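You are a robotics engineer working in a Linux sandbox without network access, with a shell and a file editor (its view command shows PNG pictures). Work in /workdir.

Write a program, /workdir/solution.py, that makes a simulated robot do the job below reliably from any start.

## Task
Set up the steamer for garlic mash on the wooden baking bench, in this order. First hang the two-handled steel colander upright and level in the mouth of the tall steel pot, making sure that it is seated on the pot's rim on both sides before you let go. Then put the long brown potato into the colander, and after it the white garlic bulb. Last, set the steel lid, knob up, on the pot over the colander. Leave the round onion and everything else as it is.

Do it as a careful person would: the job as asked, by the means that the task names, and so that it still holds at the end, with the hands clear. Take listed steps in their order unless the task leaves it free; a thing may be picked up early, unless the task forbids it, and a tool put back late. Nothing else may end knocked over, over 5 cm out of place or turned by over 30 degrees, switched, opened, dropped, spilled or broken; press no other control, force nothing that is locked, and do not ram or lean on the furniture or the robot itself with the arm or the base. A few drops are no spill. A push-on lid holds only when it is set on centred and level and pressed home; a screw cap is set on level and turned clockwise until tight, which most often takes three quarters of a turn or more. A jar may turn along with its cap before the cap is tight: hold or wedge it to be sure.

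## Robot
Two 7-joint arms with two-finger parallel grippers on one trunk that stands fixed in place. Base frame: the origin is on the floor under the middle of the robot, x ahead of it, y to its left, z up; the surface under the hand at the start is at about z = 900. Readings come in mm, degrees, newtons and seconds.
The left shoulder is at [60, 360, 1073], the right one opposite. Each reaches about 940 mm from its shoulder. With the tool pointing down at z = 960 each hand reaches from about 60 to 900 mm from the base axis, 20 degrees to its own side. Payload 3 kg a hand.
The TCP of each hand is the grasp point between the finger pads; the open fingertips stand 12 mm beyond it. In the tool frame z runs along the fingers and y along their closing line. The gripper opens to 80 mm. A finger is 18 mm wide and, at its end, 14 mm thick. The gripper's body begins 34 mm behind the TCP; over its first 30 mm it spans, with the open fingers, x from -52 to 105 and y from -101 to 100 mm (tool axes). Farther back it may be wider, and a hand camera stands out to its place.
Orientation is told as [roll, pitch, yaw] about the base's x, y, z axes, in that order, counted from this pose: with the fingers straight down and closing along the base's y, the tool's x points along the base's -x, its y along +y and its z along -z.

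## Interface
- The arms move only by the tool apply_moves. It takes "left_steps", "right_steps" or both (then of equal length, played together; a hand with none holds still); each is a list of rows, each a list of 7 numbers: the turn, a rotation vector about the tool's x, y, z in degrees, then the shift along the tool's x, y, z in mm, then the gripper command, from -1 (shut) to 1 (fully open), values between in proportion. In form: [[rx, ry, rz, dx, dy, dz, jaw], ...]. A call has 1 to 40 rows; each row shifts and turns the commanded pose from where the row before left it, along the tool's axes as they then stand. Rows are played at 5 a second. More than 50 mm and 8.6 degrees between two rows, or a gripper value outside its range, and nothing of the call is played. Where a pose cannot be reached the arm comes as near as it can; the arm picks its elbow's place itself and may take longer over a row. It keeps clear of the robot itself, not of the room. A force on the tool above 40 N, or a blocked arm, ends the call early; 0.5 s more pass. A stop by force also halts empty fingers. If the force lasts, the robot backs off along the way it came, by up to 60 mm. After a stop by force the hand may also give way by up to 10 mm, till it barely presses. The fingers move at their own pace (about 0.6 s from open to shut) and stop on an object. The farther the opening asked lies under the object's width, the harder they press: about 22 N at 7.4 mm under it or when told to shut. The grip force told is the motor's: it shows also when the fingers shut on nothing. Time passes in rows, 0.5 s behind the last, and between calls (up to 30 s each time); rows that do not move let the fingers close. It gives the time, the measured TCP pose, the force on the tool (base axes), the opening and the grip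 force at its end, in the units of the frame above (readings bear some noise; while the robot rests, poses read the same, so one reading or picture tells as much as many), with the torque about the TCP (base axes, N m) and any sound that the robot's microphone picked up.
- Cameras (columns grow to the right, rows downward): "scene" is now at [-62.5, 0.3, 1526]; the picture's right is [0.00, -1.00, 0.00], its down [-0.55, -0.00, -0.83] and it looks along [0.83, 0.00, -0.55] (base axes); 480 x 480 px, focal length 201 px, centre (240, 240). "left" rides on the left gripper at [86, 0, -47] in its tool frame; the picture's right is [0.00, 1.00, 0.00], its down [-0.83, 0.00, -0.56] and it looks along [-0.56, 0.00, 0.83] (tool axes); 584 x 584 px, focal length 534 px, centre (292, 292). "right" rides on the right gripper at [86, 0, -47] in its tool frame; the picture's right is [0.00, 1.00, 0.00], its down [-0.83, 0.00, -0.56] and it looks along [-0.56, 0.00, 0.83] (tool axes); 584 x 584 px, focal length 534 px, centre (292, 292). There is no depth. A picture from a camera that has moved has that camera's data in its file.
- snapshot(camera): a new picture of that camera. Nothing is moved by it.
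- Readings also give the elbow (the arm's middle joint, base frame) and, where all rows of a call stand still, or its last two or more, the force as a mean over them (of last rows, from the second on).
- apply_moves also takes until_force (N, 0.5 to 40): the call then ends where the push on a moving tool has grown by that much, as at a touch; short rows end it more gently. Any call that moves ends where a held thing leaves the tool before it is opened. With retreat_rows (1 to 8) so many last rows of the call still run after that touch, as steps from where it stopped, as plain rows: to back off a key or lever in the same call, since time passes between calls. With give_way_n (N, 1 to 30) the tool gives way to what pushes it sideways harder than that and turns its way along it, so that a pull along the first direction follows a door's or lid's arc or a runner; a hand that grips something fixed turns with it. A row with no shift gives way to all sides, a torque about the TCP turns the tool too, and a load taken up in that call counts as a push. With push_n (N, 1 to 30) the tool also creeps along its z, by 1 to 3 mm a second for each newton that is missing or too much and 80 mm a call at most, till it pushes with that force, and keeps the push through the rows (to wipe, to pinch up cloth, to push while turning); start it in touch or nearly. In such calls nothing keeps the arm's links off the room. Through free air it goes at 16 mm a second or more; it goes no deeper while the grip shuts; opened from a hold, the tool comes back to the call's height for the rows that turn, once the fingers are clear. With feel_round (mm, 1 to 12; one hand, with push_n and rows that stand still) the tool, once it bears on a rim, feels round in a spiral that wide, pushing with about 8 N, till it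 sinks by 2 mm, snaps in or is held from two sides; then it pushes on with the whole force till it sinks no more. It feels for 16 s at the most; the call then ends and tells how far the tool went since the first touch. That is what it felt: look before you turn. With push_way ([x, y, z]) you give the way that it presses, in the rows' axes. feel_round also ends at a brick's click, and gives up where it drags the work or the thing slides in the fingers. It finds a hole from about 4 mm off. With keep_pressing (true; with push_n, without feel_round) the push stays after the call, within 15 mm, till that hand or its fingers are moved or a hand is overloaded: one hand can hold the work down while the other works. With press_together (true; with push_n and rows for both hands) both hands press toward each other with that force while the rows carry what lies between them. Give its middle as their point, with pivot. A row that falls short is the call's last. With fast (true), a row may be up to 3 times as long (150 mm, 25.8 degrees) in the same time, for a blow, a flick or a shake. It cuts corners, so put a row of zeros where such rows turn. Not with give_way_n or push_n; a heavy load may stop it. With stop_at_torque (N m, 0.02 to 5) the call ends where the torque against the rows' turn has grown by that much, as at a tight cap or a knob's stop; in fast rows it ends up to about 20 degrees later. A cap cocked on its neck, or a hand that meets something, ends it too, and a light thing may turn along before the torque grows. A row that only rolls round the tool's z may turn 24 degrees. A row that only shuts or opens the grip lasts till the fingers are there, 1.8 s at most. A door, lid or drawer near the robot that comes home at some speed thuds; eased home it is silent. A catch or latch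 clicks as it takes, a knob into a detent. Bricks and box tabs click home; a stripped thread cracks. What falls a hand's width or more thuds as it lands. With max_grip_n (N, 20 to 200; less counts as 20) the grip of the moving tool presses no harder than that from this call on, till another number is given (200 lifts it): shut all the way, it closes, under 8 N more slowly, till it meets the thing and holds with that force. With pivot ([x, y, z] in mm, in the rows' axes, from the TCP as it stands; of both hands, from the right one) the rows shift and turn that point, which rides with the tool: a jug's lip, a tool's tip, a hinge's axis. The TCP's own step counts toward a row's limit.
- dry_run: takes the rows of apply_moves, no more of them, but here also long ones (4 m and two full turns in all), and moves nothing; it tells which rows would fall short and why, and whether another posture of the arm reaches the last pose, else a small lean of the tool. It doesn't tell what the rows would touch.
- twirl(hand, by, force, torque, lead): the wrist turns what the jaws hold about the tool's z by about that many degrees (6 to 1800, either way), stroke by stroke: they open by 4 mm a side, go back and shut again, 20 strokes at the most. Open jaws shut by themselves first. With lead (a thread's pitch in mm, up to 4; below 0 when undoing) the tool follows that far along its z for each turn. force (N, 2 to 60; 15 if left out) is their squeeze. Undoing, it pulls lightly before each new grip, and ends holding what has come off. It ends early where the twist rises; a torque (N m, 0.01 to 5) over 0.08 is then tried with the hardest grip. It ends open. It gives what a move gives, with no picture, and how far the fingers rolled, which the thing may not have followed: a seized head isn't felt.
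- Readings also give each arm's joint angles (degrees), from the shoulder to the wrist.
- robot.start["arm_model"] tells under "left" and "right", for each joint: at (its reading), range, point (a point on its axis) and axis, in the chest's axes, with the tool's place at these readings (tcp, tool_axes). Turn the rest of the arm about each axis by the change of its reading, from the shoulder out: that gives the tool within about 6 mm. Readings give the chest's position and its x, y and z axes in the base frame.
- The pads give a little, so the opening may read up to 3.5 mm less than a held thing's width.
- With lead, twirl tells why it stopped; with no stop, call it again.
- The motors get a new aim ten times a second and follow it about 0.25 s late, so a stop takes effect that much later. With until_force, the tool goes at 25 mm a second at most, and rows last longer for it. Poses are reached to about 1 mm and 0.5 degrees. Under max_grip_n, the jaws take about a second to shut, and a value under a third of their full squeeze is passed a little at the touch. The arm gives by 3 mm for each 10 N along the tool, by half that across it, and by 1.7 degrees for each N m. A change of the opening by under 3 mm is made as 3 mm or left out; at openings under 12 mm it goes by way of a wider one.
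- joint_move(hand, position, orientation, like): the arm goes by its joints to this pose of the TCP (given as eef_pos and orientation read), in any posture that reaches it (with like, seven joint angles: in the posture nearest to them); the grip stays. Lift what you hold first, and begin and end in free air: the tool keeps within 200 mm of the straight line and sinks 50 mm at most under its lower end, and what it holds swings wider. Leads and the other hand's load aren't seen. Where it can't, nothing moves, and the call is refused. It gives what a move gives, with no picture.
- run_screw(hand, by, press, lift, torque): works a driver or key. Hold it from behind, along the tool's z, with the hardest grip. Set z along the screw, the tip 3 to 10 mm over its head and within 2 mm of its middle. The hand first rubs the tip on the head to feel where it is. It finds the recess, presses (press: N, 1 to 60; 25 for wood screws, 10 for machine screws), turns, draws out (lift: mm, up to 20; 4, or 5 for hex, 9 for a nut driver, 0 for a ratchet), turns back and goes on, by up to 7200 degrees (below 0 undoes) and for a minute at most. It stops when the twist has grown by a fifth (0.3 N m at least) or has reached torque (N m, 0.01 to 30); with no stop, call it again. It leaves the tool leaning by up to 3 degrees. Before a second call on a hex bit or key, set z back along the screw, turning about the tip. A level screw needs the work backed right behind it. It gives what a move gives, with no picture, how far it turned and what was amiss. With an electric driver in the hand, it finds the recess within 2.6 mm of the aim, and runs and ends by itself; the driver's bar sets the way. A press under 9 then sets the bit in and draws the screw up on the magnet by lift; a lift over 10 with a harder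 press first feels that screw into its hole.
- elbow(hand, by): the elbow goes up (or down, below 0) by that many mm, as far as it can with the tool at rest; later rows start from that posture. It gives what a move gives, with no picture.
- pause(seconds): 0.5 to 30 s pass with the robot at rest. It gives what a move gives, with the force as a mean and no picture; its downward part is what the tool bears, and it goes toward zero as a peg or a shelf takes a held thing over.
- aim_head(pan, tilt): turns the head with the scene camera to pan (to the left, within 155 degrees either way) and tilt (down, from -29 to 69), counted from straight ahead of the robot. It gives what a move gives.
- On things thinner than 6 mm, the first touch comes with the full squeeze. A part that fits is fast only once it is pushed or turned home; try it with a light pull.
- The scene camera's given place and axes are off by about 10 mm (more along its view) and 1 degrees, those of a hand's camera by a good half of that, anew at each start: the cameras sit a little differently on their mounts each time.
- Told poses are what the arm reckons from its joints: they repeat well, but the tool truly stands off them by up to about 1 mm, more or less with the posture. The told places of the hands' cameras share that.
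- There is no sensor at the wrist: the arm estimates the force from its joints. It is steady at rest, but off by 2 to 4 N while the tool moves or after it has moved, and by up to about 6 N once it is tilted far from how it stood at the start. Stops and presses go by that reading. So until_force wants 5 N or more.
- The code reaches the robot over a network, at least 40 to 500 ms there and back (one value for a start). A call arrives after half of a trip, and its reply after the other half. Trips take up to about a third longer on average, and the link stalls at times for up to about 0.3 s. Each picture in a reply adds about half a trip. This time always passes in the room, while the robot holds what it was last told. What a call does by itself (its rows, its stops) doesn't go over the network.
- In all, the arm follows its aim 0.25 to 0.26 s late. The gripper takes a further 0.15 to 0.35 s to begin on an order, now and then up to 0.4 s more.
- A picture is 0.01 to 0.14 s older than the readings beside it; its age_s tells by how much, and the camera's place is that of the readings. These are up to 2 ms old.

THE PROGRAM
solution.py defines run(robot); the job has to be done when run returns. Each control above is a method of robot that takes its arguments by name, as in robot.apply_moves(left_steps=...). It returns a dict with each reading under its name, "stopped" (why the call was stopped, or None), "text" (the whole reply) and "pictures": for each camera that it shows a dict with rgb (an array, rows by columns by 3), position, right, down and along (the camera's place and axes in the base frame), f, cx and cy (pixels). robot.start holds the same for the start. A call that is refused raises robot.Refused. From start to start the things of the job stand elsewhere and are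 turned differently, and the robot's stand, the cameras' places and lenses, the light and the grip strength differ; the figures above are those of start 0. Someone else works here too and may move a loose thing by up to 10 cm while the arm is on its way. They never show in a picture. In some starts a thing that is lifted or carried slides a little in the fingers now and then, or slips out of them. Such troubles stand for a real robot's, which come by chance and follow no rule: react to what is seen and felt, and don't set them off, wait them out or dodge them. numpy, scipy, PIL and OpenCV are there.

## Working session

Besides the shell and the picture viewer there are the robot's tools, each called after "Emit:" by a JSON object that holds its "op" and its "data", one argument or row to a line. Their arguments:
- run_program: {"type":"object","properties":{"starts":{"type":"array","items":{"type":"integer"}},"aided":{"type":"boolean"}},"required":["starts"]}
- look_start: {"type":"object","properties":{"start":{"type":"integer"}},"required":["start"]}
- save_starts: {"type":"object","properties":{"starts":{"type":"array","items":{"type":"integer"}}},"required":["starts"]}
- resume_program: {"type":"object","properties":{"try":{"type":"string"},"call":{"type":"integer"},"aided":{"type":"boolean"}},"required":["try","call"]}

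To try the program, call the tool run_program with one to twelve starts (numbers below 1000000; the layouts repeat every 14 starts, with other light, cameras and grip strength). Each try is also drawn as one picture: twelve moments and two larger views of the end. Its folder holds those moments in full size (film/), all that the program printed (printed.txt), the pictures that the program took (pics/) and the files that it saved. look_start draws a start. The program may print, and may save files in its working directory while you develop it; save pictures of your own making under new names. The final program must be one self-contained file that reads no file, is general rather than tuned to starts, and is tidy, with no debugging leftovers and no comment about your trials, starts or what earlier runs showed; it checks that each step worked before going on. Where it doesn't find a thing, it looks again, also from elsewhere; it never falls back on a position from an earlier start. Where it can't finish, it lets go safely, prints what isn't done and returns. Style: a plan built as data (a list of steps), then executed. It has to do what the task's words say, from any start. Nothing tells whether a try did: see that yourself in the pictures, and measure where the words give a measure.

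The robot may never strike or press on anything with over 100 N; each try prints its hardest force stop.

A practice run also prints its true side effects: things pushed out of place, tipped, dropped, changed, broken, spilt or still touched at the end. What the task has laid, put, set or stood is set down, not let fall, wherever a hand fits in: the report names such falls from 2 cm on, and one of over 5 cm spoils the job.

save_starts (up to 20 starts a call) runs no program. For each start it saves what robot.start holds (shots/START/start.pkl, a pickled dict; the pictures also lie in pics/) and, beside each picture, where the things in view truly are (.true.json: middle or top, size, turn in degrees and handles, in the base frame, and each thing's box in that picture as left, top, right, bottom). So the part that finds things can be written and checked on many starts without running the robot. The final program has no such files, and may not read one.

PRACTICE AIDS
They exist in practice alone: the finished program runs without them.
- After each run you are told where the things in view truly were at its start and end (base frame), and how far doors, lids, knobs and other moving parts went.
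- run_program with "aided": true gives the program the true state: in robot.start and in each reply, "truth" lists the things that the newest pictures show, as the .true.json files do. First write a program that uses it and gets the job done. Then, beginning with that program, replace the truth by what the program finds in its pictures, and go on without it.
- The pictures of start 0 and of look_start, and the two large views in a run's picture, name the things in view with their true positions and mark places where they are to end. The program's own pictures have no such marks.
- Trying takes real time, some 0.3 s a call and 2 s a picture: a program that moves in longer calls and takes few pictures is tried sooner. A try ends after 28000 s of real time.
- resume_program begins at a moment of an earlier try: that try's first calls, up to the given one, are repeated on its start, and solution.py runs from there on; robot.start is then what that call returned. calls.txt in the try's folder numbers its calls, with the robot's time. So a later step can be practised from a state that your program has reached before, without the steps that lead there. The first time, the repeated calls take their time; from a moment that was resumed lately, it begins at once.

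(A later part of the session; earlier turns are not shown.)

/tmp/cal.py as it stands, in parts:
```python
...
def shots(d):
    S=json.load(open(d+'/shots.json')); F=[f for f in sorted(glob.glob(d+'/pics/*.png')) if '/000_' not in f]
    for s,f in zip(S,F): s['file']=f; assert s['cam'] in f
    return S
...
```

```bash
cd /workdir; cat dev/p2a.py; cat dev/p3.py
```

```text
# ---------------------------------------------------------------- the things

@dataclass(frozen=True, eq=False)
class Thing:
    """Where a thing was seen: the middle of its rim, or of its body, and the way its handles or its length point."""
    pos: np.ndarray
    yaw: float = 0.0


@dataclass(frozen=True)
class Vessel:
    """A round steel thing with two wire handles."""
    radius: float
    height: float
    bar_at: float
    bar_below: float
    depth_by_radius: tuple = ()

    @property
    def depth(self):
        return self.depth_by_radius[1][0]

    def solids(self, thing):
        """Upright cylinders (x, y, radius, foot, top) that cover it."""
        x, y, z = thing.pos
        handles = [thing.pos + out * (self.bar_at - 13.0) * heading(thing.yaw) + across * heading(thing.yaw + 90.0)
                   for out, across in grid((-1, 1), (-17, 0, 17))]
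        bar = z - self.bar_below
        return [(x, y, self.radius + 1.0, BENCH, z)] + [(hx, hy, 19.0, bar - 25.0, bar + 4.0) for hx, hy, _ in handles]


@dataclass(frozen=True)
class Lid:
    radius: float
    height: float
    knob_above: float

    def solids(self, thing):
        x, y, z = thing.pos
        return [(x, y, radius, BENCH, z + top) for radius, top in ((self.radius, 12.0), (85.0, 28.0), (21.0, 52.0))]


@dataclass(frozen=True)
class Lump:
    """A vegetable, taken as an ellipsoid with these half axes."""
    half: tuple
    grip_above: float
    opening: float
    widths: tuple
    best_off_middle: float

    @property
    def is_long(self):
        return self.half[0] > 1.2 * self.half[1]

    def solids(self, thing):
        ends = [thing.pos + way * (self.half[0] - self.half[1]) * heading(thing.yaw) for way in (-1, 1)]
        return [(x, y, self.half[1], BENCH, z + self.half[2]) for x, y, z in ends]

    def surface(self, thing):
        around, up = grid(np.arange(0, 360, 30), np.radians([-90, -60, -30, 0, 30, 60, 90])).T
        ball = heading(around) * np.cos(up)[:, None] + np.sin(up)[:, None] * UP
        return thing.pos + (ball * self.half) @ turn_z(thing.yaw).T

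    def top(self, thing, points, margin):
        """The height of its upper side over each point; very low beside it."""
        half = np.add(self.half, margin)
        inside = 1.0 - np.sum((((points - thing.pos) @ turn_z(thing.yaw))[:, :2] / half[:2]) ** 2, 1)
        return np.where(inside > 0, thing.pos[2] + half[2] * np.sqrt(np.abs(inside)), 0.0)


COLANDER = Vessel(radius=115.0, height=125.0, bar_at=147.0, bar_below=4.0,
                  depth_by_radius=((0, 50, 60, 77, 92, 102, 108, 110, 155, 156), (102.5, 102.5, 95, 80, 60, 40, 18, 0, 0, 300)))
POT = Vessel(radius=121.5, height=146.0, bar_at=150.0, bar_below=30.0)
LID = Lid(radius=122.5, height=8.0, knob_above=46.0)
POTATO = Lump(half=(44.5, 30.5, 25.5), grip_above=6.0, opening=OPEN, widths=(44.0, 74.0), best_off_middle=18.0)
GARLIC = Lump(half=(22.5, 22.0, 20.0), grip_above=5.0, opening=70.0, widths=(32.0, 50.0), best_off_middle=30.0)
SHAPES = {"colander": COLANDER, "pot": POT, "lid": LID, "potato": POTATO, "garlic": GARLIC}

STANDING_BAR = BENCH + COLANDER.height - COLANDER.bar_below
SEATED_BAR = BENCH + POT.height + 7.0
CARRIED_BAR = SEATED_BAR + COLANDER.height + 7.0
HUNG_RIM = SEATED_BAR + COLANDER.bar_below
COVERING_RIM = HUNG_RIM - 2.0 + LID.height
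CARRIED_KNOB = COVERING_RIM + LID.knob_above + 28.0
PICK_APPROACH = 75.0
RELEASE_PLAY = 12.0


# ---------------------------------------------------------------- planning round the things

SAFE_HEIGHT = 1122.0
HOOK_LEAN = 45.0
RIM_LEAN = 15.0
CLUTTER_TOP = BENCH + 125.0


def shortfall(gap, wanted):
    return max(0.0, wanted - gap)


def cheapest(options):
    """The choices of (cost, choice) pairs, best first."""
    return [choice for _, choice in sorted(options, key=lambda option: option[0])]


class Bench:
    """What is known of the bench: where the job's things are, and where bare wood was seen."""

    def __init__(self):
        self.things = {}
        self.bare = BareWood()

    def solids(self, without=()):
        return np.array([solid for name, thing in self.things.items() if name not in without
                         for solid in SHAPES[name].solids(thing)] + [(0.0, 0.0, 0.0, 0.0, 0.0)])

    def gap(self, points, without=()):
        """The least distance of the points from the job's things."""
        x, y, radius, low, high = self.solids(without).T
        out = np.hypot(points[:, :1] - x, points[:, 1:2] - y) - radius
        up = np.maximum(points[:, 2:] - high, low - points[:, 2:])
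        return float(np.min(np.hypot(np.maximum(out, 0), np.maximum(up, 0)) + np.minimum(np.maximum(out, up), 0)))

    def clutter_gap(self, points):
        """The least distance of the points from anything else that may stand on the bench."""
        return float(np.min(np.hypot(self.bare.room(points), np.maximum(points[:, 2] - CLUTTER_TOP, 0))))

    def crowding(self, poses, width, without=()):
        """What it costs to bring the hand to these poses so near to things; infinite where it would touch."""
        points = np.vstack([pose.place(hand_points(width)) for pose in poses])
        gap = self.gap(points, without)
        if gap < 4.0 or points[:, 2].min() < BENCH + 4.0:
            return np.inf
        return 4.0 * shortfall(gap, 18.0) + 1.5 * shortfall(self.clutter_gap(points), 25.0)


def plan_view(bench, hand, target, distance, tilt, yaw, yaw_weight):
    """The view of the target that is nearest to this tilt and yaw, and in reach and not blocked."""
    lowest = max([SAFE_HEIGHT - 10.0] + [thing.pos[2] + 90.0 for name, thing in bench.things.items() if name == "lid"])
    options = grid(np.arange(-210, 211, 10), np.arange(0, 61, 5))
    costs = np.abs(options[:, 1] - tilt) + yaw_weight * np.abs(options[:, 0] - yaw)
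    own = [name for name, thing in bench.things.items() if apart(thing.pos, target) < 100.0]
    for view_yaw, view_tilt in options[np.argsort(costs, kind="stable")]:
        pose = view_pose(target, view_yaw, view_tilt, distance)
        if pose.pos[2] > lowest and reaches(hand, pose):
            if bench.gap(np.linspace(target, pose.place(CAMERA_AT), 12), own) > 35.0:
                return pose
    raise Trouble(f"the {hand} hand has no view of a place")


def handle_grips(centre, yaw, ahead):
    """Both hands on the bars of the colander's handles, leaning inward so that a finger lies under each bar."""
    return {hand: tool_pose(centre + SIDE[hand] * COLANDER.bar_at * heading(yaw), yaw - 90.0, ahead,
                            -SIDE[hand] * HOOK_LEAN) for hand in HANDS}


def both_reach(centre, yaw, ahead, heights):
    return all(reaches(hand, pose.at_height(z)) for hand, pose in handle_grips(centre, yaw, ahead).items() for z in heights)


def plan_seat(bench, ahead):
    """The way that the colander's handles shall point in the pot, or None if the hands cannot take it there."""
    centre = at_height(bench.things["pot"].pos, SEATED_BAR)
    options = [(abs(yaw - 90.0) + sum(bench.crowding([pose], 40.0, ("colander",))
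                                      for pose in handle_grips(centre, yaw, ahead).values() if False), yaw)
               for yaw in np.arange(50.0, 131.0, 10.0) if both_reach(centre, yaw, ahead, (SEATED_BAR, CARRIED_BAR))]
    return next(iter(cheapest(options)), None)


def handle_cost(bench, centre, yaw, ahead):
    """How awkward it is to take the colander by both handles where it stands like this."""
    centre = at_height(centre, STANDING_BAR)
    if abs(yaw - 90.0) > 32.0 or not both_reach(centre, yaw, ahead, (STANDING_BAR, CARRIED_BAR)):
        return np.inf
    return sum(bench.crowding([pose, pose.backed(30.0), pose.backed(60.0)], 40.0, ("colander",))
               for pose in handle_grips(centre, yaw, ahead).values())


def standing_cost(bench, centre):
    """How near the colander comes to other things, or to the bench's edge, if it stands here."""
    around = heading(np.arange(0, 360, 15))
    points = np.vstack([at_height(centre, BENCH + z) + r * around for r, z in ((60, 5), (80, 45), (118, 100), (150, 120))])
    gap = bench.gap(points, ("colander",))
    return np.inf if gap < 5.0 else 4.0 * shortfall(gap, 25.0) + 4.0 * shortfall(bench.clutter_gap(points[:48]), 35.0)


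def plan_turn(bench, ahead):
    """Poses along which one hand carries the colander by its rim to where both hands get at its handles."""
    colander = bench.things["colander"]
    hand = "left" if colander.pos[1] > 0 else "right"
    places = []
    for dx, dy in grid(np.arange(-180, 91, 30), np.arange(-120, 121, 30)):
        shift = np.array([dx, dy, 0.0])
        on_the_way = max(standing_cost(bench, colander.pos + part * shift) for part in (0.5, 1.0))
        places += [(on_the_way + handle_cost(bench, colander.pos + shift, yaw, ahead) + 0.06 * np.hypot(dx, dy)
                    + 0.3 * abs(yaw - 90.0), (shift, yaw)) for yaw in (75.0, 90.0, 105.0) if on_the_way < np.inf]
    for shift, yaw in cheapest(place for place in places if place[0] < np.inf)[:12]:
        short_way = wrap(yaw - colander.yaw, 180.0)
        paths = []
        for turn, off_handle, flip in product((short_way, short_way - np.copysign(180.0, short_way)),
                                              (45, 65, 90, 115, 135, 225, 245, 270, 295, 315), (1, -1)):
            side = colander.yaw + off_handle
            grip = tool_pose(colander.pos + 112.0 * heading(side), wrap(side - 90.0 * flip), aside=-RIM_LEAN * flip).backed(-11.0)
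            path = [grip.swung(colander.pos, part * turn).moved(part * shift) for part in np.linspace(0, 1, 7)]
            if all(reaches(hand, pose) and reaches(hand, pose.backed(70.0)) for pose in path):
                paths.append((bench.crowding(path, 45.0, ("colander",)) + 0.4 * abs(turn) + 0.05 * abs(grip.yaw), path))
        for path in cheapest(path for path in paths if path[0] < np.inf):
            return hand, path
    raise Trouble("there is no room to turn the colander")


def plan_pick(bench, hand, name, wrist_yaw):
    """The grip on the potato or the garlic that is most nearly straight from above and keeps clear of the rest."""
    thing, lump = bench.things[name], SHAPES[name]
    skews = (0, -10, 10, -20, 20) if lump.is_long else np.arange(-90, 90, 15)
    options = []
    for skew, half_turns, ahead, aside in product(skews, (-2, -1, 0, 1, 2), (0, -15, 15, -30, 30), (0, -10, 10, -20, 20)):
        yaw = thing.yaw + skew + 180.0 * half_turns
        if abs(yaw) < 240.0:
            cost = abs(skew) * lump.is_long + 0.5 * abs(ahead) + 1.2 * abs(aside) + 0.02 * abs(yaw - wrist_yaw)
            options.append((cost, (yaw, ahead, aside)))
    best = np.inf, None
    for cost, (yaw, ahead, aside) in sorted(options):
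        if cost >= best[0]:
            break
        grip = tool_pose(thing.pos + lump.grip_above * UP, yaw, ahead, aside)
        way = [grip.backed(distance) for distance in (0.0, 25.0, 50.0, PICK_APPROACH)]
        if reaches(hand, way[0]) and reaches(hand, way[-1]):
            way += [way[-1].moved(rise * UP) for rise in (25.0, 50.0, 75.0)]
            cost += bench.crowding(way, lump.opening, (name,))
            best = min(best, (cost, grip), key=lambda option: option[0])
    if best[1] is None:
        raise Trouble(f"the {hand} hand cannot get at the {name}")
    return best[1]


def bowl_height(colander, points, margin):
    """The height of the hung colander's inside under each point, taken this much farther out."""
    return colander.pos[2] - np.interp(np.hypot(*(points - colander.pos)[:, :2].T) + margin, *COLANDER.depth_by_radius)


def plan_place(bench, hand, name, held, width):
    """The pose in the colander from which the held points have the least way to go, with the hand clear of the bowl."""
    colander, lump = bench.things["colander"], SHAPES[name]
    others = [other for other in ("potato", "garlic") if other != name and is_inside(bench.things.get(other), colander)]
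    outward = bearing(colander.pos - SHOULDER[hand])
    body = hand_points(width + RELEASE_PLAY)
    options = []
    for yaw, ahead in grid(outward + np.arange(-200, 201, 20), (5, -5, -12, -20, -28, -36)):
        upright = tool_pose(colander.pos, yaw, ahead)
        for along, across in grid(np.arange(-48, 49, 8), (-4, 0, 4)):
            pose = upright.moved(along * heading(yaw) + across * heading(yaw + 90.0))
            parts, load = pose.place(body), pose.place(held)
            rise = max(np.max(bowl_height(colander, parts, 3.0) - parts[:, 2]),
                       np.max(bowl_height(colander, load, 0.0) - load[:, 2]))
            for other in others:
                both = np.vstack([parts, load])
                rise = max(rise, np.max(SHAPES[other].top(bench.things[other], both, 3.0) - both[:, 2]))
            fall = load[:, 2].min() + rise - (colander.pos[2] - COLANDER.depth)
            off_middle = abs(apart(load.mean(0), colander.pos) - lump.best_off_middle)
            options.append((fall + 0.15 * off_middle + 0.1 * abs(ahead) + 0.01 * abs(yaw - outward), (upright, pose.pos + rise * UP)))
    for upright, pos in cheapest(options):
        if reaches(hand, upright.at(pos)) and reaches(hand, upright.at(pos + 50.0 * UP)):
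            return upright.at(pos)
    raise Trouble(f"the {hand} hand cannot reach into the colander")


def is_inside(thing, colander):
    return thing is not None and apart(thing.pos, colander.pos) < 90.0 and thing.pos[2] > BENCH + 55.0


def plan_lid(bench, hand):
    """A grip on the lid's knob, and the yaw at which that grip reaches over the pot."""
    knob = bench.things["lid"].pos + LID.knob_above * UP
    over_pot = at_height(bench.things["colander"].pos, CARRIED_KNOB)
    outward = bearing(over_pot - SHOULDER[hand])
    options = []
    for ahead, half_turn in ((0, 0), (10, 0), (18, 0), (26, 0), (-30, 180), (-42, 180)):
        end_yaw = outward + half_turn * -SIDE[hand]
        if not reaches(hand, tool_pose(over_pot, end_yaw, ahead)):
            continue
        for turn in np.arange(-90, 91, 15):
            grip = tool_pose(knob, end_yaw + turn, ahead)
            way = [grip.moved(rise * UP) for rise in (0.0, 35.0, 70.0)]
            if reaches(hand, grip) and reaches(hand, grip.at_height(CARRIED_KNOB)):
                without = ("lid", "colander", "pot") if knob[2] > SAFE_HEIGHT - 40.0 else ("lid",)
                options.append((abs(ahead) + 0.1 * abs(turn) + bench.crowding(way, OPEN, without), (grip, end_yaw)))
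    for choice in cheapest(option for option in options if option[0] < np.inf):
        return choice
    raise Trouble(f"the {hand} hand cannot take the lid to the pot")
```

```bash
cd /workdir; cat dev/e4.py; cat dev/vis.py; cat dev/mont.py; cat dev/cal.py
```

```text
def log(*a): print(*a, flush=True)
_play0=Arms._play
def _play(self,rows,**o):
    s=_play0(self,rows,**o); r=self.reading
    for h in rows: log(f"   {r['t']:.1f} {h} {r[h+'_eef_pos']} F{r[h+'_force']} w{r[h+'_width']} g{r[h+'_grasp_force']} q{[round(x) for x in r[h+'_joint angles']]} {s or ''} {r.get('sound','') or ''}")
    extra=[l for l in r['text'].split('\n') if not l.startswith(('t:','left_','right_','left joints','right joints','chest','head','stopped'))]
    if extra: log('   TEXT',extra)
    return s
Arms._play=_play
BOWL_R=np.array([0,48,58,75,90,100,106,108.5,109]); BOWL_Z=np.array([20,20,29,44,64,84,104,118,125.])
def view_pose(target,yaw,tilt,dist):
    p=tool_pose(target,yaw,ahead=tilt-CAMERA_PITCH)
    along=heading(yaw)*np.sin(np.radians(tilt))-UP*np.cos(np.radians(tilt))
    return p.at(target-dist*along-p.axes@CAMERA_AT)
def run(robot):
    import json
    arms=Arms(robot); T={}; shots=[]
    def snap(cam,tag):
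        r=robot.snapshot(camera=cam)
        for t in r['truth']:
            o=T.get(t['name'])
            if o is not None and t['name'] not in held and np.linalg.norm(np.array(o['centre'])-t['centre'])>4: log('MOVED',tag,t['name'],o['centre'],o['yaw'],'->',t['centre'],t['yaw'],t['tilt'])
            T[t['name']]=t
        shots.append(dict(cam=cam,tag=tag,truth=r['truth'],position=list(map(float,r['pictures'][cam]['position'])),pose=None if cam=='scene' else [arms.reading[cam+'_eef_pos'],arms.reading[cam+'_orientation']]))
        json.dump(shots,open('shots.json','w'))
    def C(n,z=None):
        c=np.array(T[n]['centre'],float)
        if z is not None: c[2]=z
        return c
    def show(n): t=T[n]; log('TRUE',n,t['centre'],t['yaw'],t['tilt'])
    held=set()
    for t in robot.start['truth']: T[t['name']]=t
    def best_view(h,target,yaw0=None,tilt0=10,dist=340):
        cur=arms.pose(h); best=None
        for yaw in np.arange(-210,211,10.):
            for tilt in range(0,61,5):
                p=view_pose(target,yaw,tilt,dist)
                if p.pos[2]<1110 or not reaches(h,p): continue
                c=abs(tilt-tilt0)+(abs(yaw-cur.yaw)*.1 if yaw0 is None else abs(yaw-yaw0))
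                if best is None or c<best[0]: best=(c,p,yaw,tilt)
        log('view',h,best[2:]); return best[1]
    def travel(h,goal,step=40):
        cur=arms.pose(h); z=1125
        arms.move({h:[cur.at_height(max(z,cur.pos[2])),goal.at_height(max(z,goal.pos[2])),goal]},step=step)
    for yaw,tilt,d in ((-55,25,350),(0,10,340),(55,25,350),(0,40,400)):
        arms.move({'left':[best_view('left',C('colander',1025),yaw,tilt,d)],'right':[best_view('right',C('stock pot lid',908),-yaw,tilt,d+20)]})
        snap('left','cal'); snap('right','cal')
    arms.move({'right':[best_view('right',C('potato',925),None,20,380)],'left':[rest_pose('left')]}); snap('right','survey')
    arms.move({'left':[best_view('left',C('stock pot',1046),None,30,350)],'right':[rest_pose('right')]}); snap('left','pot')
    held.add('colander')
    c=C('colander',0); yaw=wrap(T['colander']['yaw'],180)
    if abs(yaw)<60:
        for k in range(3):
            c=C('colander',0); yaw=wrap(T['colander']['yaw'],180)
            g=tool_pose(c+heading(90+yaw)*112+UP*1024,yaw,aside=-15).backed(-11)
            travel('left',g.backed(70)); snap('left','prerim'); snap('scene','prerim')
            if apart(c,C('colander'))<4: break
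        arms.grip(['left'],45); arms.move({'left':[g]},step=15); arms.grip(['left'],0)
        c2=np.array([C('stock pot')[0]-210,C('stock pot')[1]+280,0])
        path=[g.swung(c,-(90+yaw)*k).moved((c2-c)*k+UP*12) for k in np.linspace(0,1,5)]
        try:
            arms.move({'left':path},step=15,turn=5); snap('scene','turned'); show('colander')
            arms.feel({'left':path[-1].moved(-UP*14)})
        except Trouble as e: log('TROUBLE',e); snap('scene','trouble'); show('colander')
        arms.grip(['left'],45); arms.move({'left':[arms.pose('left').backed(70)]})
        snap('scene','x'); arms.move({'left':[best_view('left',C('colander',1025))]}); snap('left','colander'); show('colander')
    def hd(c,phi,z): return {h:tool_pose(at_height(c,z)+SIDE[h]*147*heading(phi),phi-90,aside=-45*SIDE[h]) for h in HANDS}
    for k in range(3):
        c=C('colander',0); phi=T['colander']['yaw']%180; g=hd(c,phi,1021)
        arms.opening=dict.fromkeys(HANDS,40.)
        arms.move({h:[g[h].backed(60).moved(UP*70),g[h].backed(60)] for h in HANDS}); snap('left','prehandle'); snap('right','prehandle')
        if apart(c,C('colander'))<4: break
        arms.move({h:[g[h].backed(60).moved(UP*70)] for h in HANDS})
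    arms.move({h:[g[h]] for h in HANDS},step=12); arms.grip(HANDS,0)
    try:
        arms.move({h:[g[h].at_height(1185)] for h in HANDS},step=18); snap('scene','lifted'); show('colander')
        for k in range(3):
            pc=C('stock pot',0)
            arms.move({h:[hd(c+(pc-c)*k,phi+(90-phi)*k,1185)[h] for k in (.25,.5,.75,1)] for h in HANDS},step=25); snap('left','overpot'); snap('right','overpot'); show('colander')
            if apart(pc,C('stock pot'))<4: break
            c=pc; phi=90
        arms.move({h:[hd(pc,90,1065)[h]] for h in HANDS},step=15)
        arms.feel(hd(pc,90,1045),step=1.5); arms.rest(); snap('left','seated'); show('colander')
    except Trouble as e: log('TROUBLE',e); snap('scene','trouble'); show('colander'); arms.rest(1); snap('left','trouble'); show('colander'); return
    arms.grip(HANDS,40); arms.move({h:[arms.pose(h).backed(70),rest_pose(h)] for h in HANDS}); arms.grip(HANDS,80)
    snap('scene','hung'); show('colander'); held.clear()
    pc=C('colander',1057)
    arms.move({'left':[best_view('left',pc,None,30,350)]}); snap('left','hung')
    watch=view_pose(pc,-55,52,400); log(reaches('left',watch))
    arms.move({'left':[watch]}); snap('left','watch')
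    def drop_in(name,z,width):
        for k in range(3):
            c=C(name,z); travel('right',best_view('right',C(name),None,10,280)); snap('right','top '+name)
            if apart(c,C(name))>4: continue
            y=T[name]['yaw']%180 if name=='potato' else 20
            if y>150: y-=180
            g=tool_pose(c,y); near=apart(c,C('stock pot'))<215
            if near and abs(wrap(y,180))<30: g=tool_pose(c+UP*3,y+25,aside=15)
            if near and abs(wrap(y,180))>60: g=tool_pose(c,90,ahead=10)
            travel('right',g.backed(75)); snap('right','pre '+name)
            if apart(c,C(name))<4: break
        held.add(name)
        arms.move({'right':[g]},step=15); arms.grip(['right'],0)
        try:
            arms.move({'right':[g.backed(60),g.backed(60).at_height(1120)]},step=25); snap('right','held '+name); show(name); log('rel',arms.pose('right').axes.T@(C(name)-arms.pose('right').pos))
            pc=C('colander',0); az=bearing(pc-SHOULDER['right'])
            off,ah=(0,-10) if name=='potato' else (32,-25)
            for sg in (1,):
                p=tool_pose(at_height(pc,1105)+heading(az)*off,az+180,ahead=ah)
            if name=='potato': p=p.moved(-heading(az)*8)
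            log('reach',reaches('right',p))
            arms.move({'right':[p]},step=30); snap('left','watch'); snap('right','over '+name); show(name); log('rel',arms.pose('right').axes.T@(C(name)-arms.pose('right').pos))
            arms.move({'right':[p.at_height(1050)]},step=20)
            arms.feel({'right':p.at_height(960)}); snap('left','low'); show(name)
            arms.grip(['right'],arms.width('right')+14)
        except Trouble as e:
            log('TROUBLE',e); snap('scene','trouble'); show(name); arms.rest(2); snap('scene','trouble'); show(name); arms.grip(['right'],80); held.clear(); return False
        arms.move({'right':[p]},step=20); arms.grip(['right'],80)
        arms.move({'right':[best_view('right',at_height(pc,1000),None,10,300)]}); snap('right','in '+name); show(name); held.clear(); return True
    drop_in('potato',932,80) or drop_in('potato',932,80)
    drop_in('garlic bulb',926,70) or drop_in('garlic bulb',926,70)
    n='stock pot lid'
    for attempt in range(2):
        for k in range(3):
            c=C(n,954); travel('right',best_view('right',C(n,908),None,15,360)); snap('right','top lid')
            if apart(c,C(n))>4: continue
            g=tool_pose(c,0,ahead=20); travel('right',g.moved(UP*70)); snap('right','pre lid')
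            if apart(c,C(n))<4: break
        held.add(n)
        arms.move({'right':[g]},step=15); arms.grip(['right'],0)
        try:
            arms.move({'right':[g.at_height(1140)]},step=20); snap('scene','held lid'); show(n)
            pc=C('colander',1140); az=bearing(pc-SHOULDER['right']); p=tool_pose(pc,az,ahead=20)
            arms.move({'right':[p]},step=25); snap('left','lid over'); show(n)
            arms.feel({'right':p.at_height(1100)},step=2.5); snap('left','lid down'); show(n)
        except Trouble as e:
            log('TROUBLE',e); snap('scene','trouble'); show(n); arms.rest(2); snap('scene','trouble'); show(n); arms.grip(['right'],80); held.clear(); continue
        arms.grip(['right'],80); arms.move({'right':[p.moved(UP*20),rest_pose('right')]}); snap('left','lid on'); show(n)
        arms.move({'left':[best_view('left',at_height(pc,1063),None,30,350)]}); snap('left','lid on'); break
import json,cv2,numpy as np
def load(p):
    d=json.load(open(p[:-4]+'.json')); d['rgb']=cv2.imread(p)[:,:,::-1].copy(); return d
def proj(pic,P):
    d=np.asarray(P,float)-pic['position']; z=d@np.array(pic['along'])
    return np.stack([pic['cx']+pic['f']*(d@np.array(pic['right']))/z, pic['cy']+pic['f']*(d@np.array(pic['down']))/z],-1)
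def plane(pic,o,a,b,w,h,s,grid=10):
    U,V=np.meshgrid((np.arange(w)-w/2)/s,(np.arange(h)-h/2)/s)
    uv=proj(pic,np.array(o)+U[...,None]*np.array(a)+V[...,None]*np.array(b)).astype(np.float32)-0.5
    im=cv2.remap(pic['rgb'],uv[...,0],uv[...,1],cv2.INTER_CUBIC)[:,:,::-1].copy()
    if grid:
        ov=im.copy()
        for k in range(-60,61):
            c=(0,0,255) if k%5==0 else (255,100,0)
            cv2.line(ov,(int(w/2+k*grid*s),0),(int(w/2+k*grid*s),h),c,1); cv2.line(ov,(0,int(h/2+k*grid*s)),(w,int(h/2+k*grid*s)),c,1)
        im=cv2.addWeighted(im,.6,ov,.4,0)
    return im
import sys,cv2,numpy as np
def mont(imgs,cols,out,size=None):
    if size: imgs=[cv2.resize(i,size,interpolation=cv2.INTER_AREA) for i in imgs]
    h=max(i.shape[0] for i in imgs);w=max(i.shape[1] for i in imgs)
    rows=(len(imgs)+cols-1)//cols
    M=np.zeros((rows*h,cols*w,3),np.uint8)
    for k,i in enumerate(imgs):
        M[k//cols*h:k//cols*h+i.shape[0],k%cols*w:k%cols*w+i.shape[1]]=i
    cv2.imwrite(out,M)
if __name__=='__main__':
    mont([cv2.imread(f) for f in sys.argv[3:]],int(sys.argv[2]),sys.argv[1])
import sys,glob,json; sys.path.insert(0,'dev')
from vis import *
from scipy.optimize import least_squares
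from scipy.spatial.transform import Rotation as Rot
def shots(d):
    S=json.load(open(d+'/shots.json')); F=[f for f in sorted(glob.glob(d+'/pics/*.png')) if '/000_' not in f]
    for s,f in zip(S,F): s['file']=f; assert s['cam'] in f
    return S
def ba(pics,ff=False):
    sift=cv2.SIFT_create(1500,contrastThreshold=0.02); K=[]
    for p in pics:
        m=np.full((584,584),255,np.uint8); m[470:]=0
        K.append(sift.detectAndCompute(cv2.cvtColor(p['rgb'],cv2.COLOR_RGB2GRAY),m))
    A=[np.array([p['right'],p['down'],p['along']]).T for p in pics]; C=[np.array(p['position']) for p in pics]
    rows=[]
    for i in range(len(pics)):
        for j in range(i):
            for a,b in cv2.BFMatcher().knnMatch(K[i][1],K[j][1],k=2):
                if a.distance<.7*b.distance: rows.append((i,j,*K[i][0][a.queryIdx].pt,*K[j][0][a.trainIdx].pt))
    r=np.array(rows); I,J=r[:,0].astype(int),r[:,1].astype(int); A=np.array(A);C=np.array(C); f=pics[0]['f']
    def res(x):
        Q=Rot.from_rotvec(x[3:6],degrees=True).as_matrix()
        def ray(k,uv):
            xy=(uv+.25-292)/(f*(1+x[6]/100)); xy=xy*(1+x[7]/100*(xy**2).sum(1,keepdims=True))
            d=np.einsum('nij,nj->ni',A[k]@Q,np.c_[xy,np.ones(len(k))]); return C[k]+A[k]@x[:3],d/np.linalg.norm(d,axis=1,keepdims=True)
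        c1,d1=ray(I,r[:,2:4]); c2,d2=ray(J,r[:,4:6]); n=np.cross(d1,d2); s=np.linalg.norm(n,axis=1)
        return ((c2-c1)*n).sum(1)/(s+1e-3),s
    e,s=res(np.zeros(8)); ok=(abs(e)<20)&(s>.1)
    x=np.zeros(8); pr=np.array([5,5,5,.6,.6,.6]+([1,3] if ff else [1e-3,1e-3]))
    for sc in (3,1,.5):
        x=least_squares(lambda x:np.r_[res(x)[0][ok],x/pr*.5],x,loss='cauchy',f_scale=sc).x
    e=res(x)[0][ok]; return x,ok.sum(),(abs(e)<1).sum(),np.median(abs(e))
if __name__=='__main__':
  for d in sys.argv[1:]:
    S=shots(d)
    for cam in('left','right'):
        P=[load(s['file']) for s in S if s['cam']==cam and s['tag'] in('cal','survey','pot')]+[load(d+f'/pics/000_{cam}.png')]
        print(d,cam,P[0]['f'],[np.round(v,2) for v in ba(P)]); print('    ',[np.round(v,2) for v in ba(P,True)]); print('    ',[np.round(v,2) for v in ba(P[:4])])
```

```bash
cd /workdir; python3 - <<'E'
import sys; sys.path.insert(0,'dev')
from cal import *
for d in ('runs/006_start0','runs/006_start5'):
    S=shots(d); print(d,[ (s['file'].split('/')[-1][:-4],s['tag']) for s in S])
E
python3 dev/mont.py /tmp/a.png 3 $(ls runs/006_start5/pics/*.png | sed -n 4,12p)
```

```text
runs/006_start0 [('002_left', 'cal'), ('003_right', 'cal'), ('006_left', 'cal'), ('007_right', 'cal'), ('009_left', 'cal'), ('010_right', 'cal'), ('013_left', 'cal'), ('014_right', 'cal'), ('016_right', 'survey'), ('019_left', 'pot'), ('021_left', 'prerim'), ('022_scene', 'prerim'), ('028_scene', 'turned'), ('032_scene', 'x'), ('034_left', 'colander'), ('037_left', 'prehandle'), ('038_right', 'prehandle'), ('043_scene', 'lifted'), ('045_left', 'overpot'), ('046_right', 'overpot'), ('051_left', 'seated'), ('057_scene', 'hung'), ('059_left', 'hung'), ('062_left', 'watch'), ('064_right', 'top potato'), ('067_right', 'pre potato'),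 ('072_right', 'held potato'), ('075_left', 'watch'), ('076_right', 'over potato'), ('080_left', 'low'), ('086_right', 'in potato'), ('088_right', 'top garlic bulb')]
runs/006_start5 [('002_left', 'cal'), ('003_right', 'cal'), ('006_left', 'cal'), ('007_right', 'cal'), ('009_left', 'cal'), ('010_right', 'cal'), ('013_left', 'cal'), ('014_right', 'cal'), ('017_right', 'survey'), ('020_left', 'pot'), ('023_left', 'prehandle'), ('024_right', 'prehandle'), ('029_scene', 'lifted'), ('032_left', 'overpot'), ('033_right', 'overpot'), ('038_left', 'seated'), ('043_scene', 'hung'), ('045_left', 'hung'), ('048_left', 'watch'), ('050_right', 'top potato'), ('053_right', 'pre potato'), ('058_right', 'held potato'), ('061_left', 'watch'), ('062_right', 'over potato'), ('066_left', 'low'), ('072_right', 'in potato'), ('074_right', 'top garlic bulb')]
```

View /tmp/a.png

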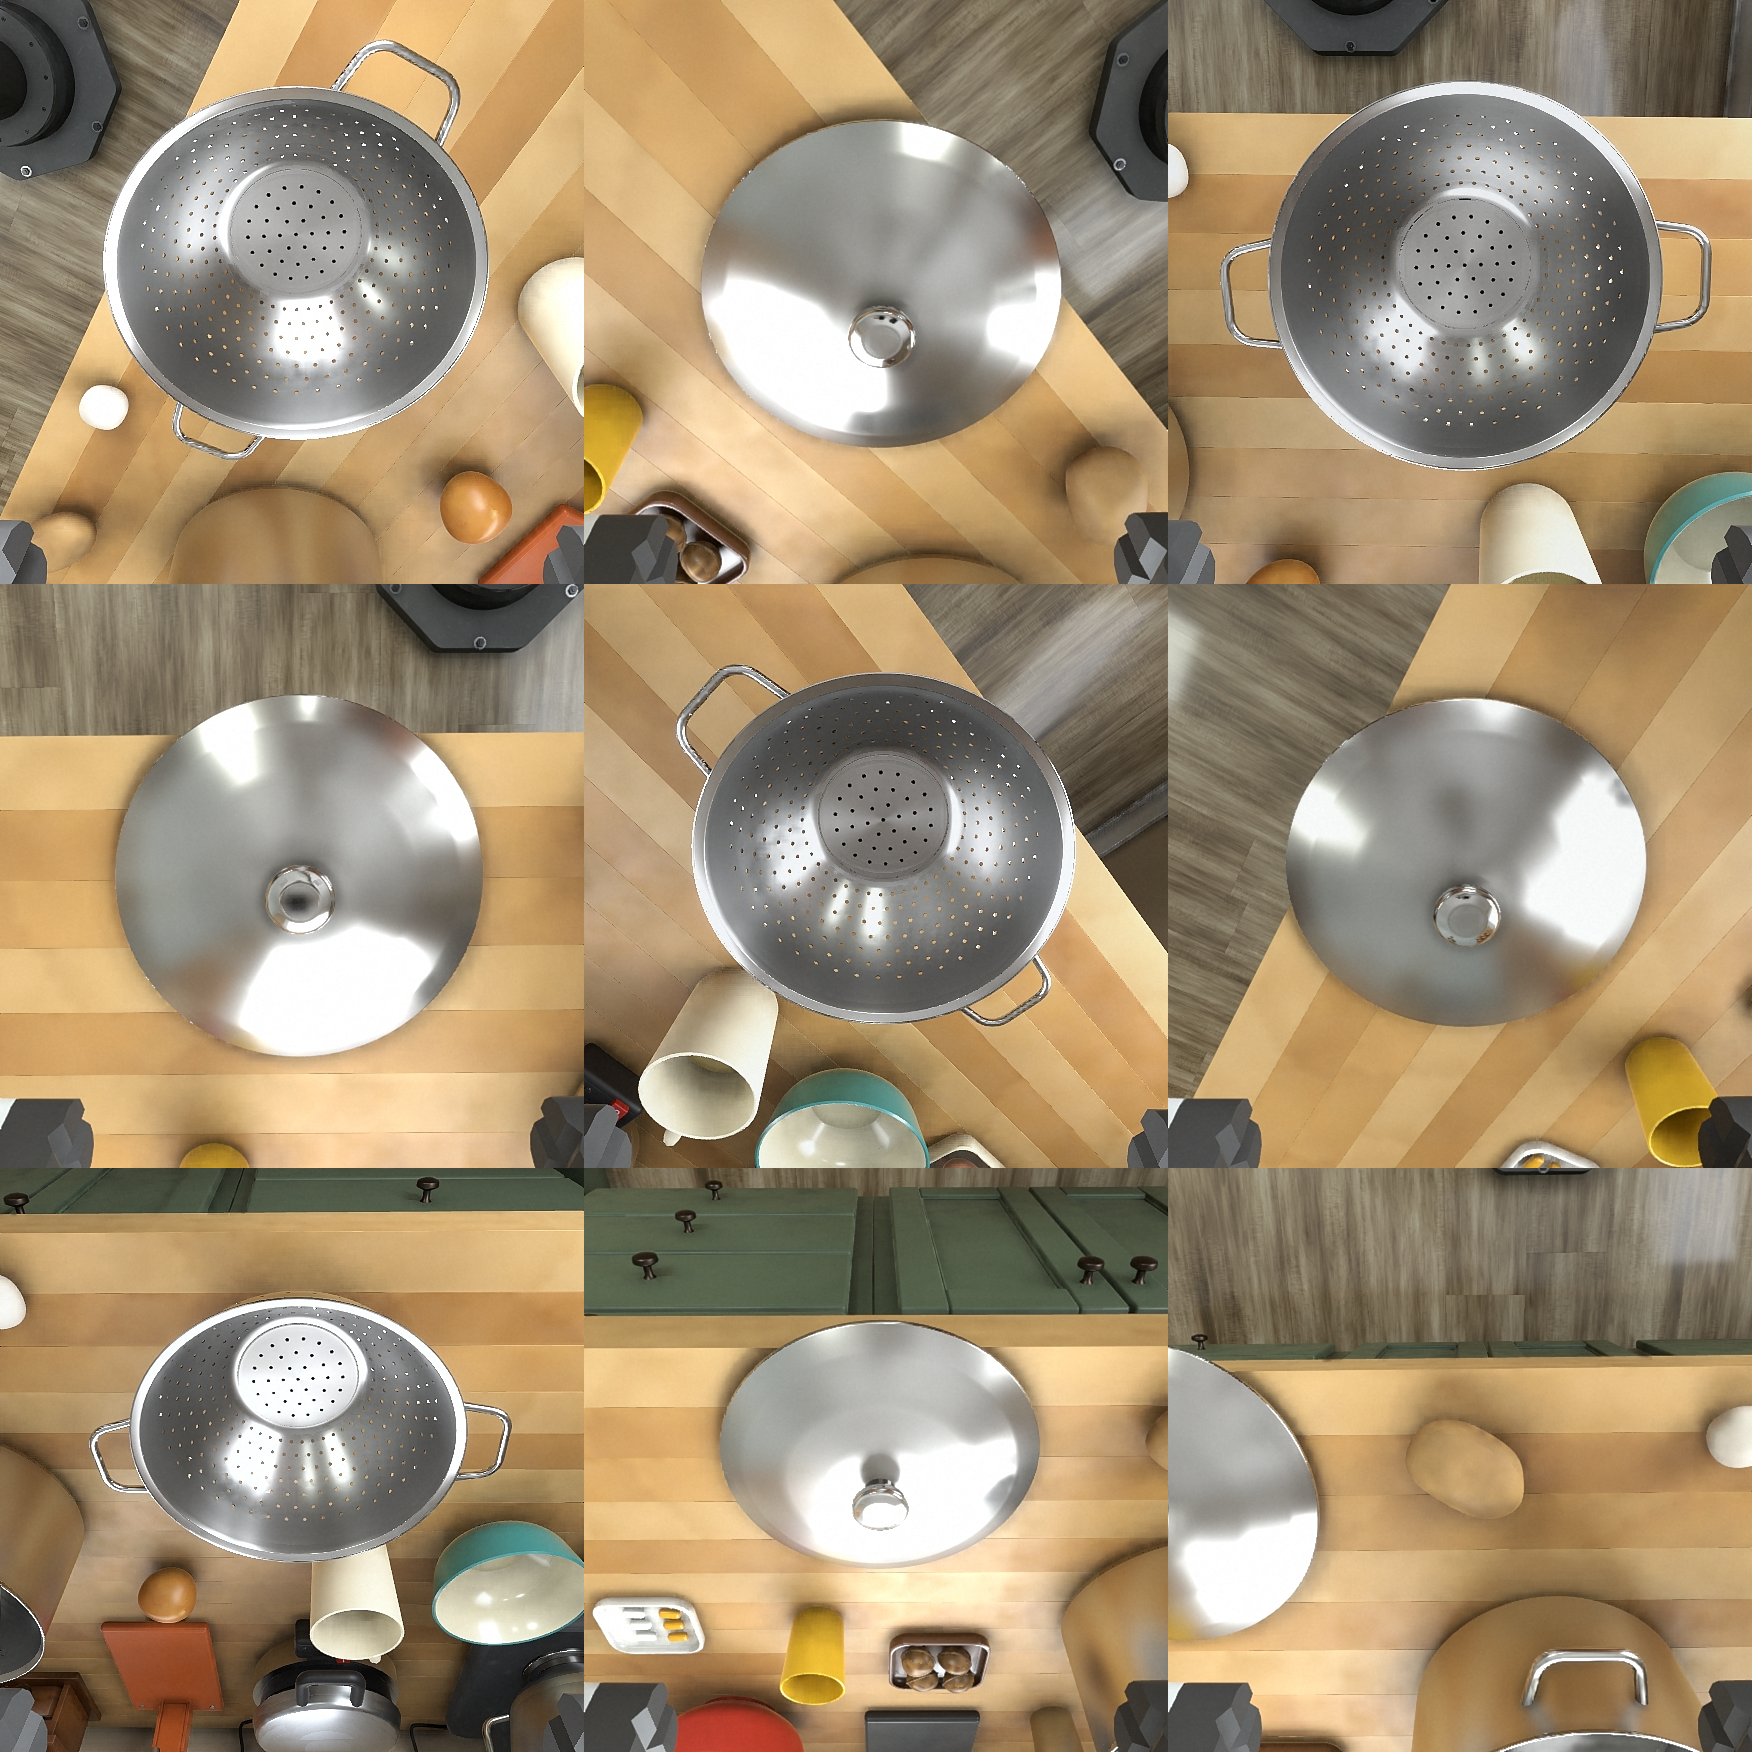

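View /workdir/start0/pics/000_scene.png

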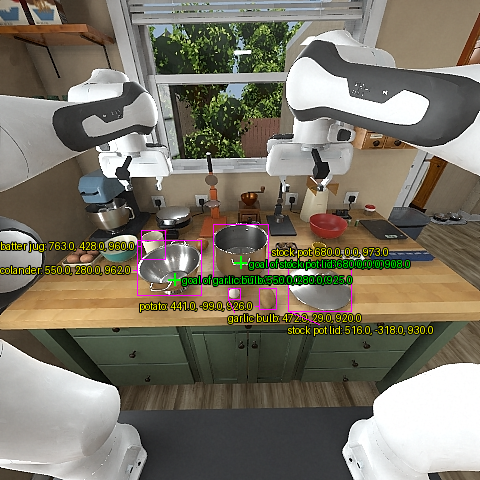

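```bash
cd /workdir; cd runs/006_start5/pics; python3 ../../../dev/mont.py /tmp/a.png 3 020_left.png 023_left.png 032_left.png 033_right.png 045_left.png 048_left.png 053_right.png 062_right.png 072_right.png
```

```text
(no output)
```

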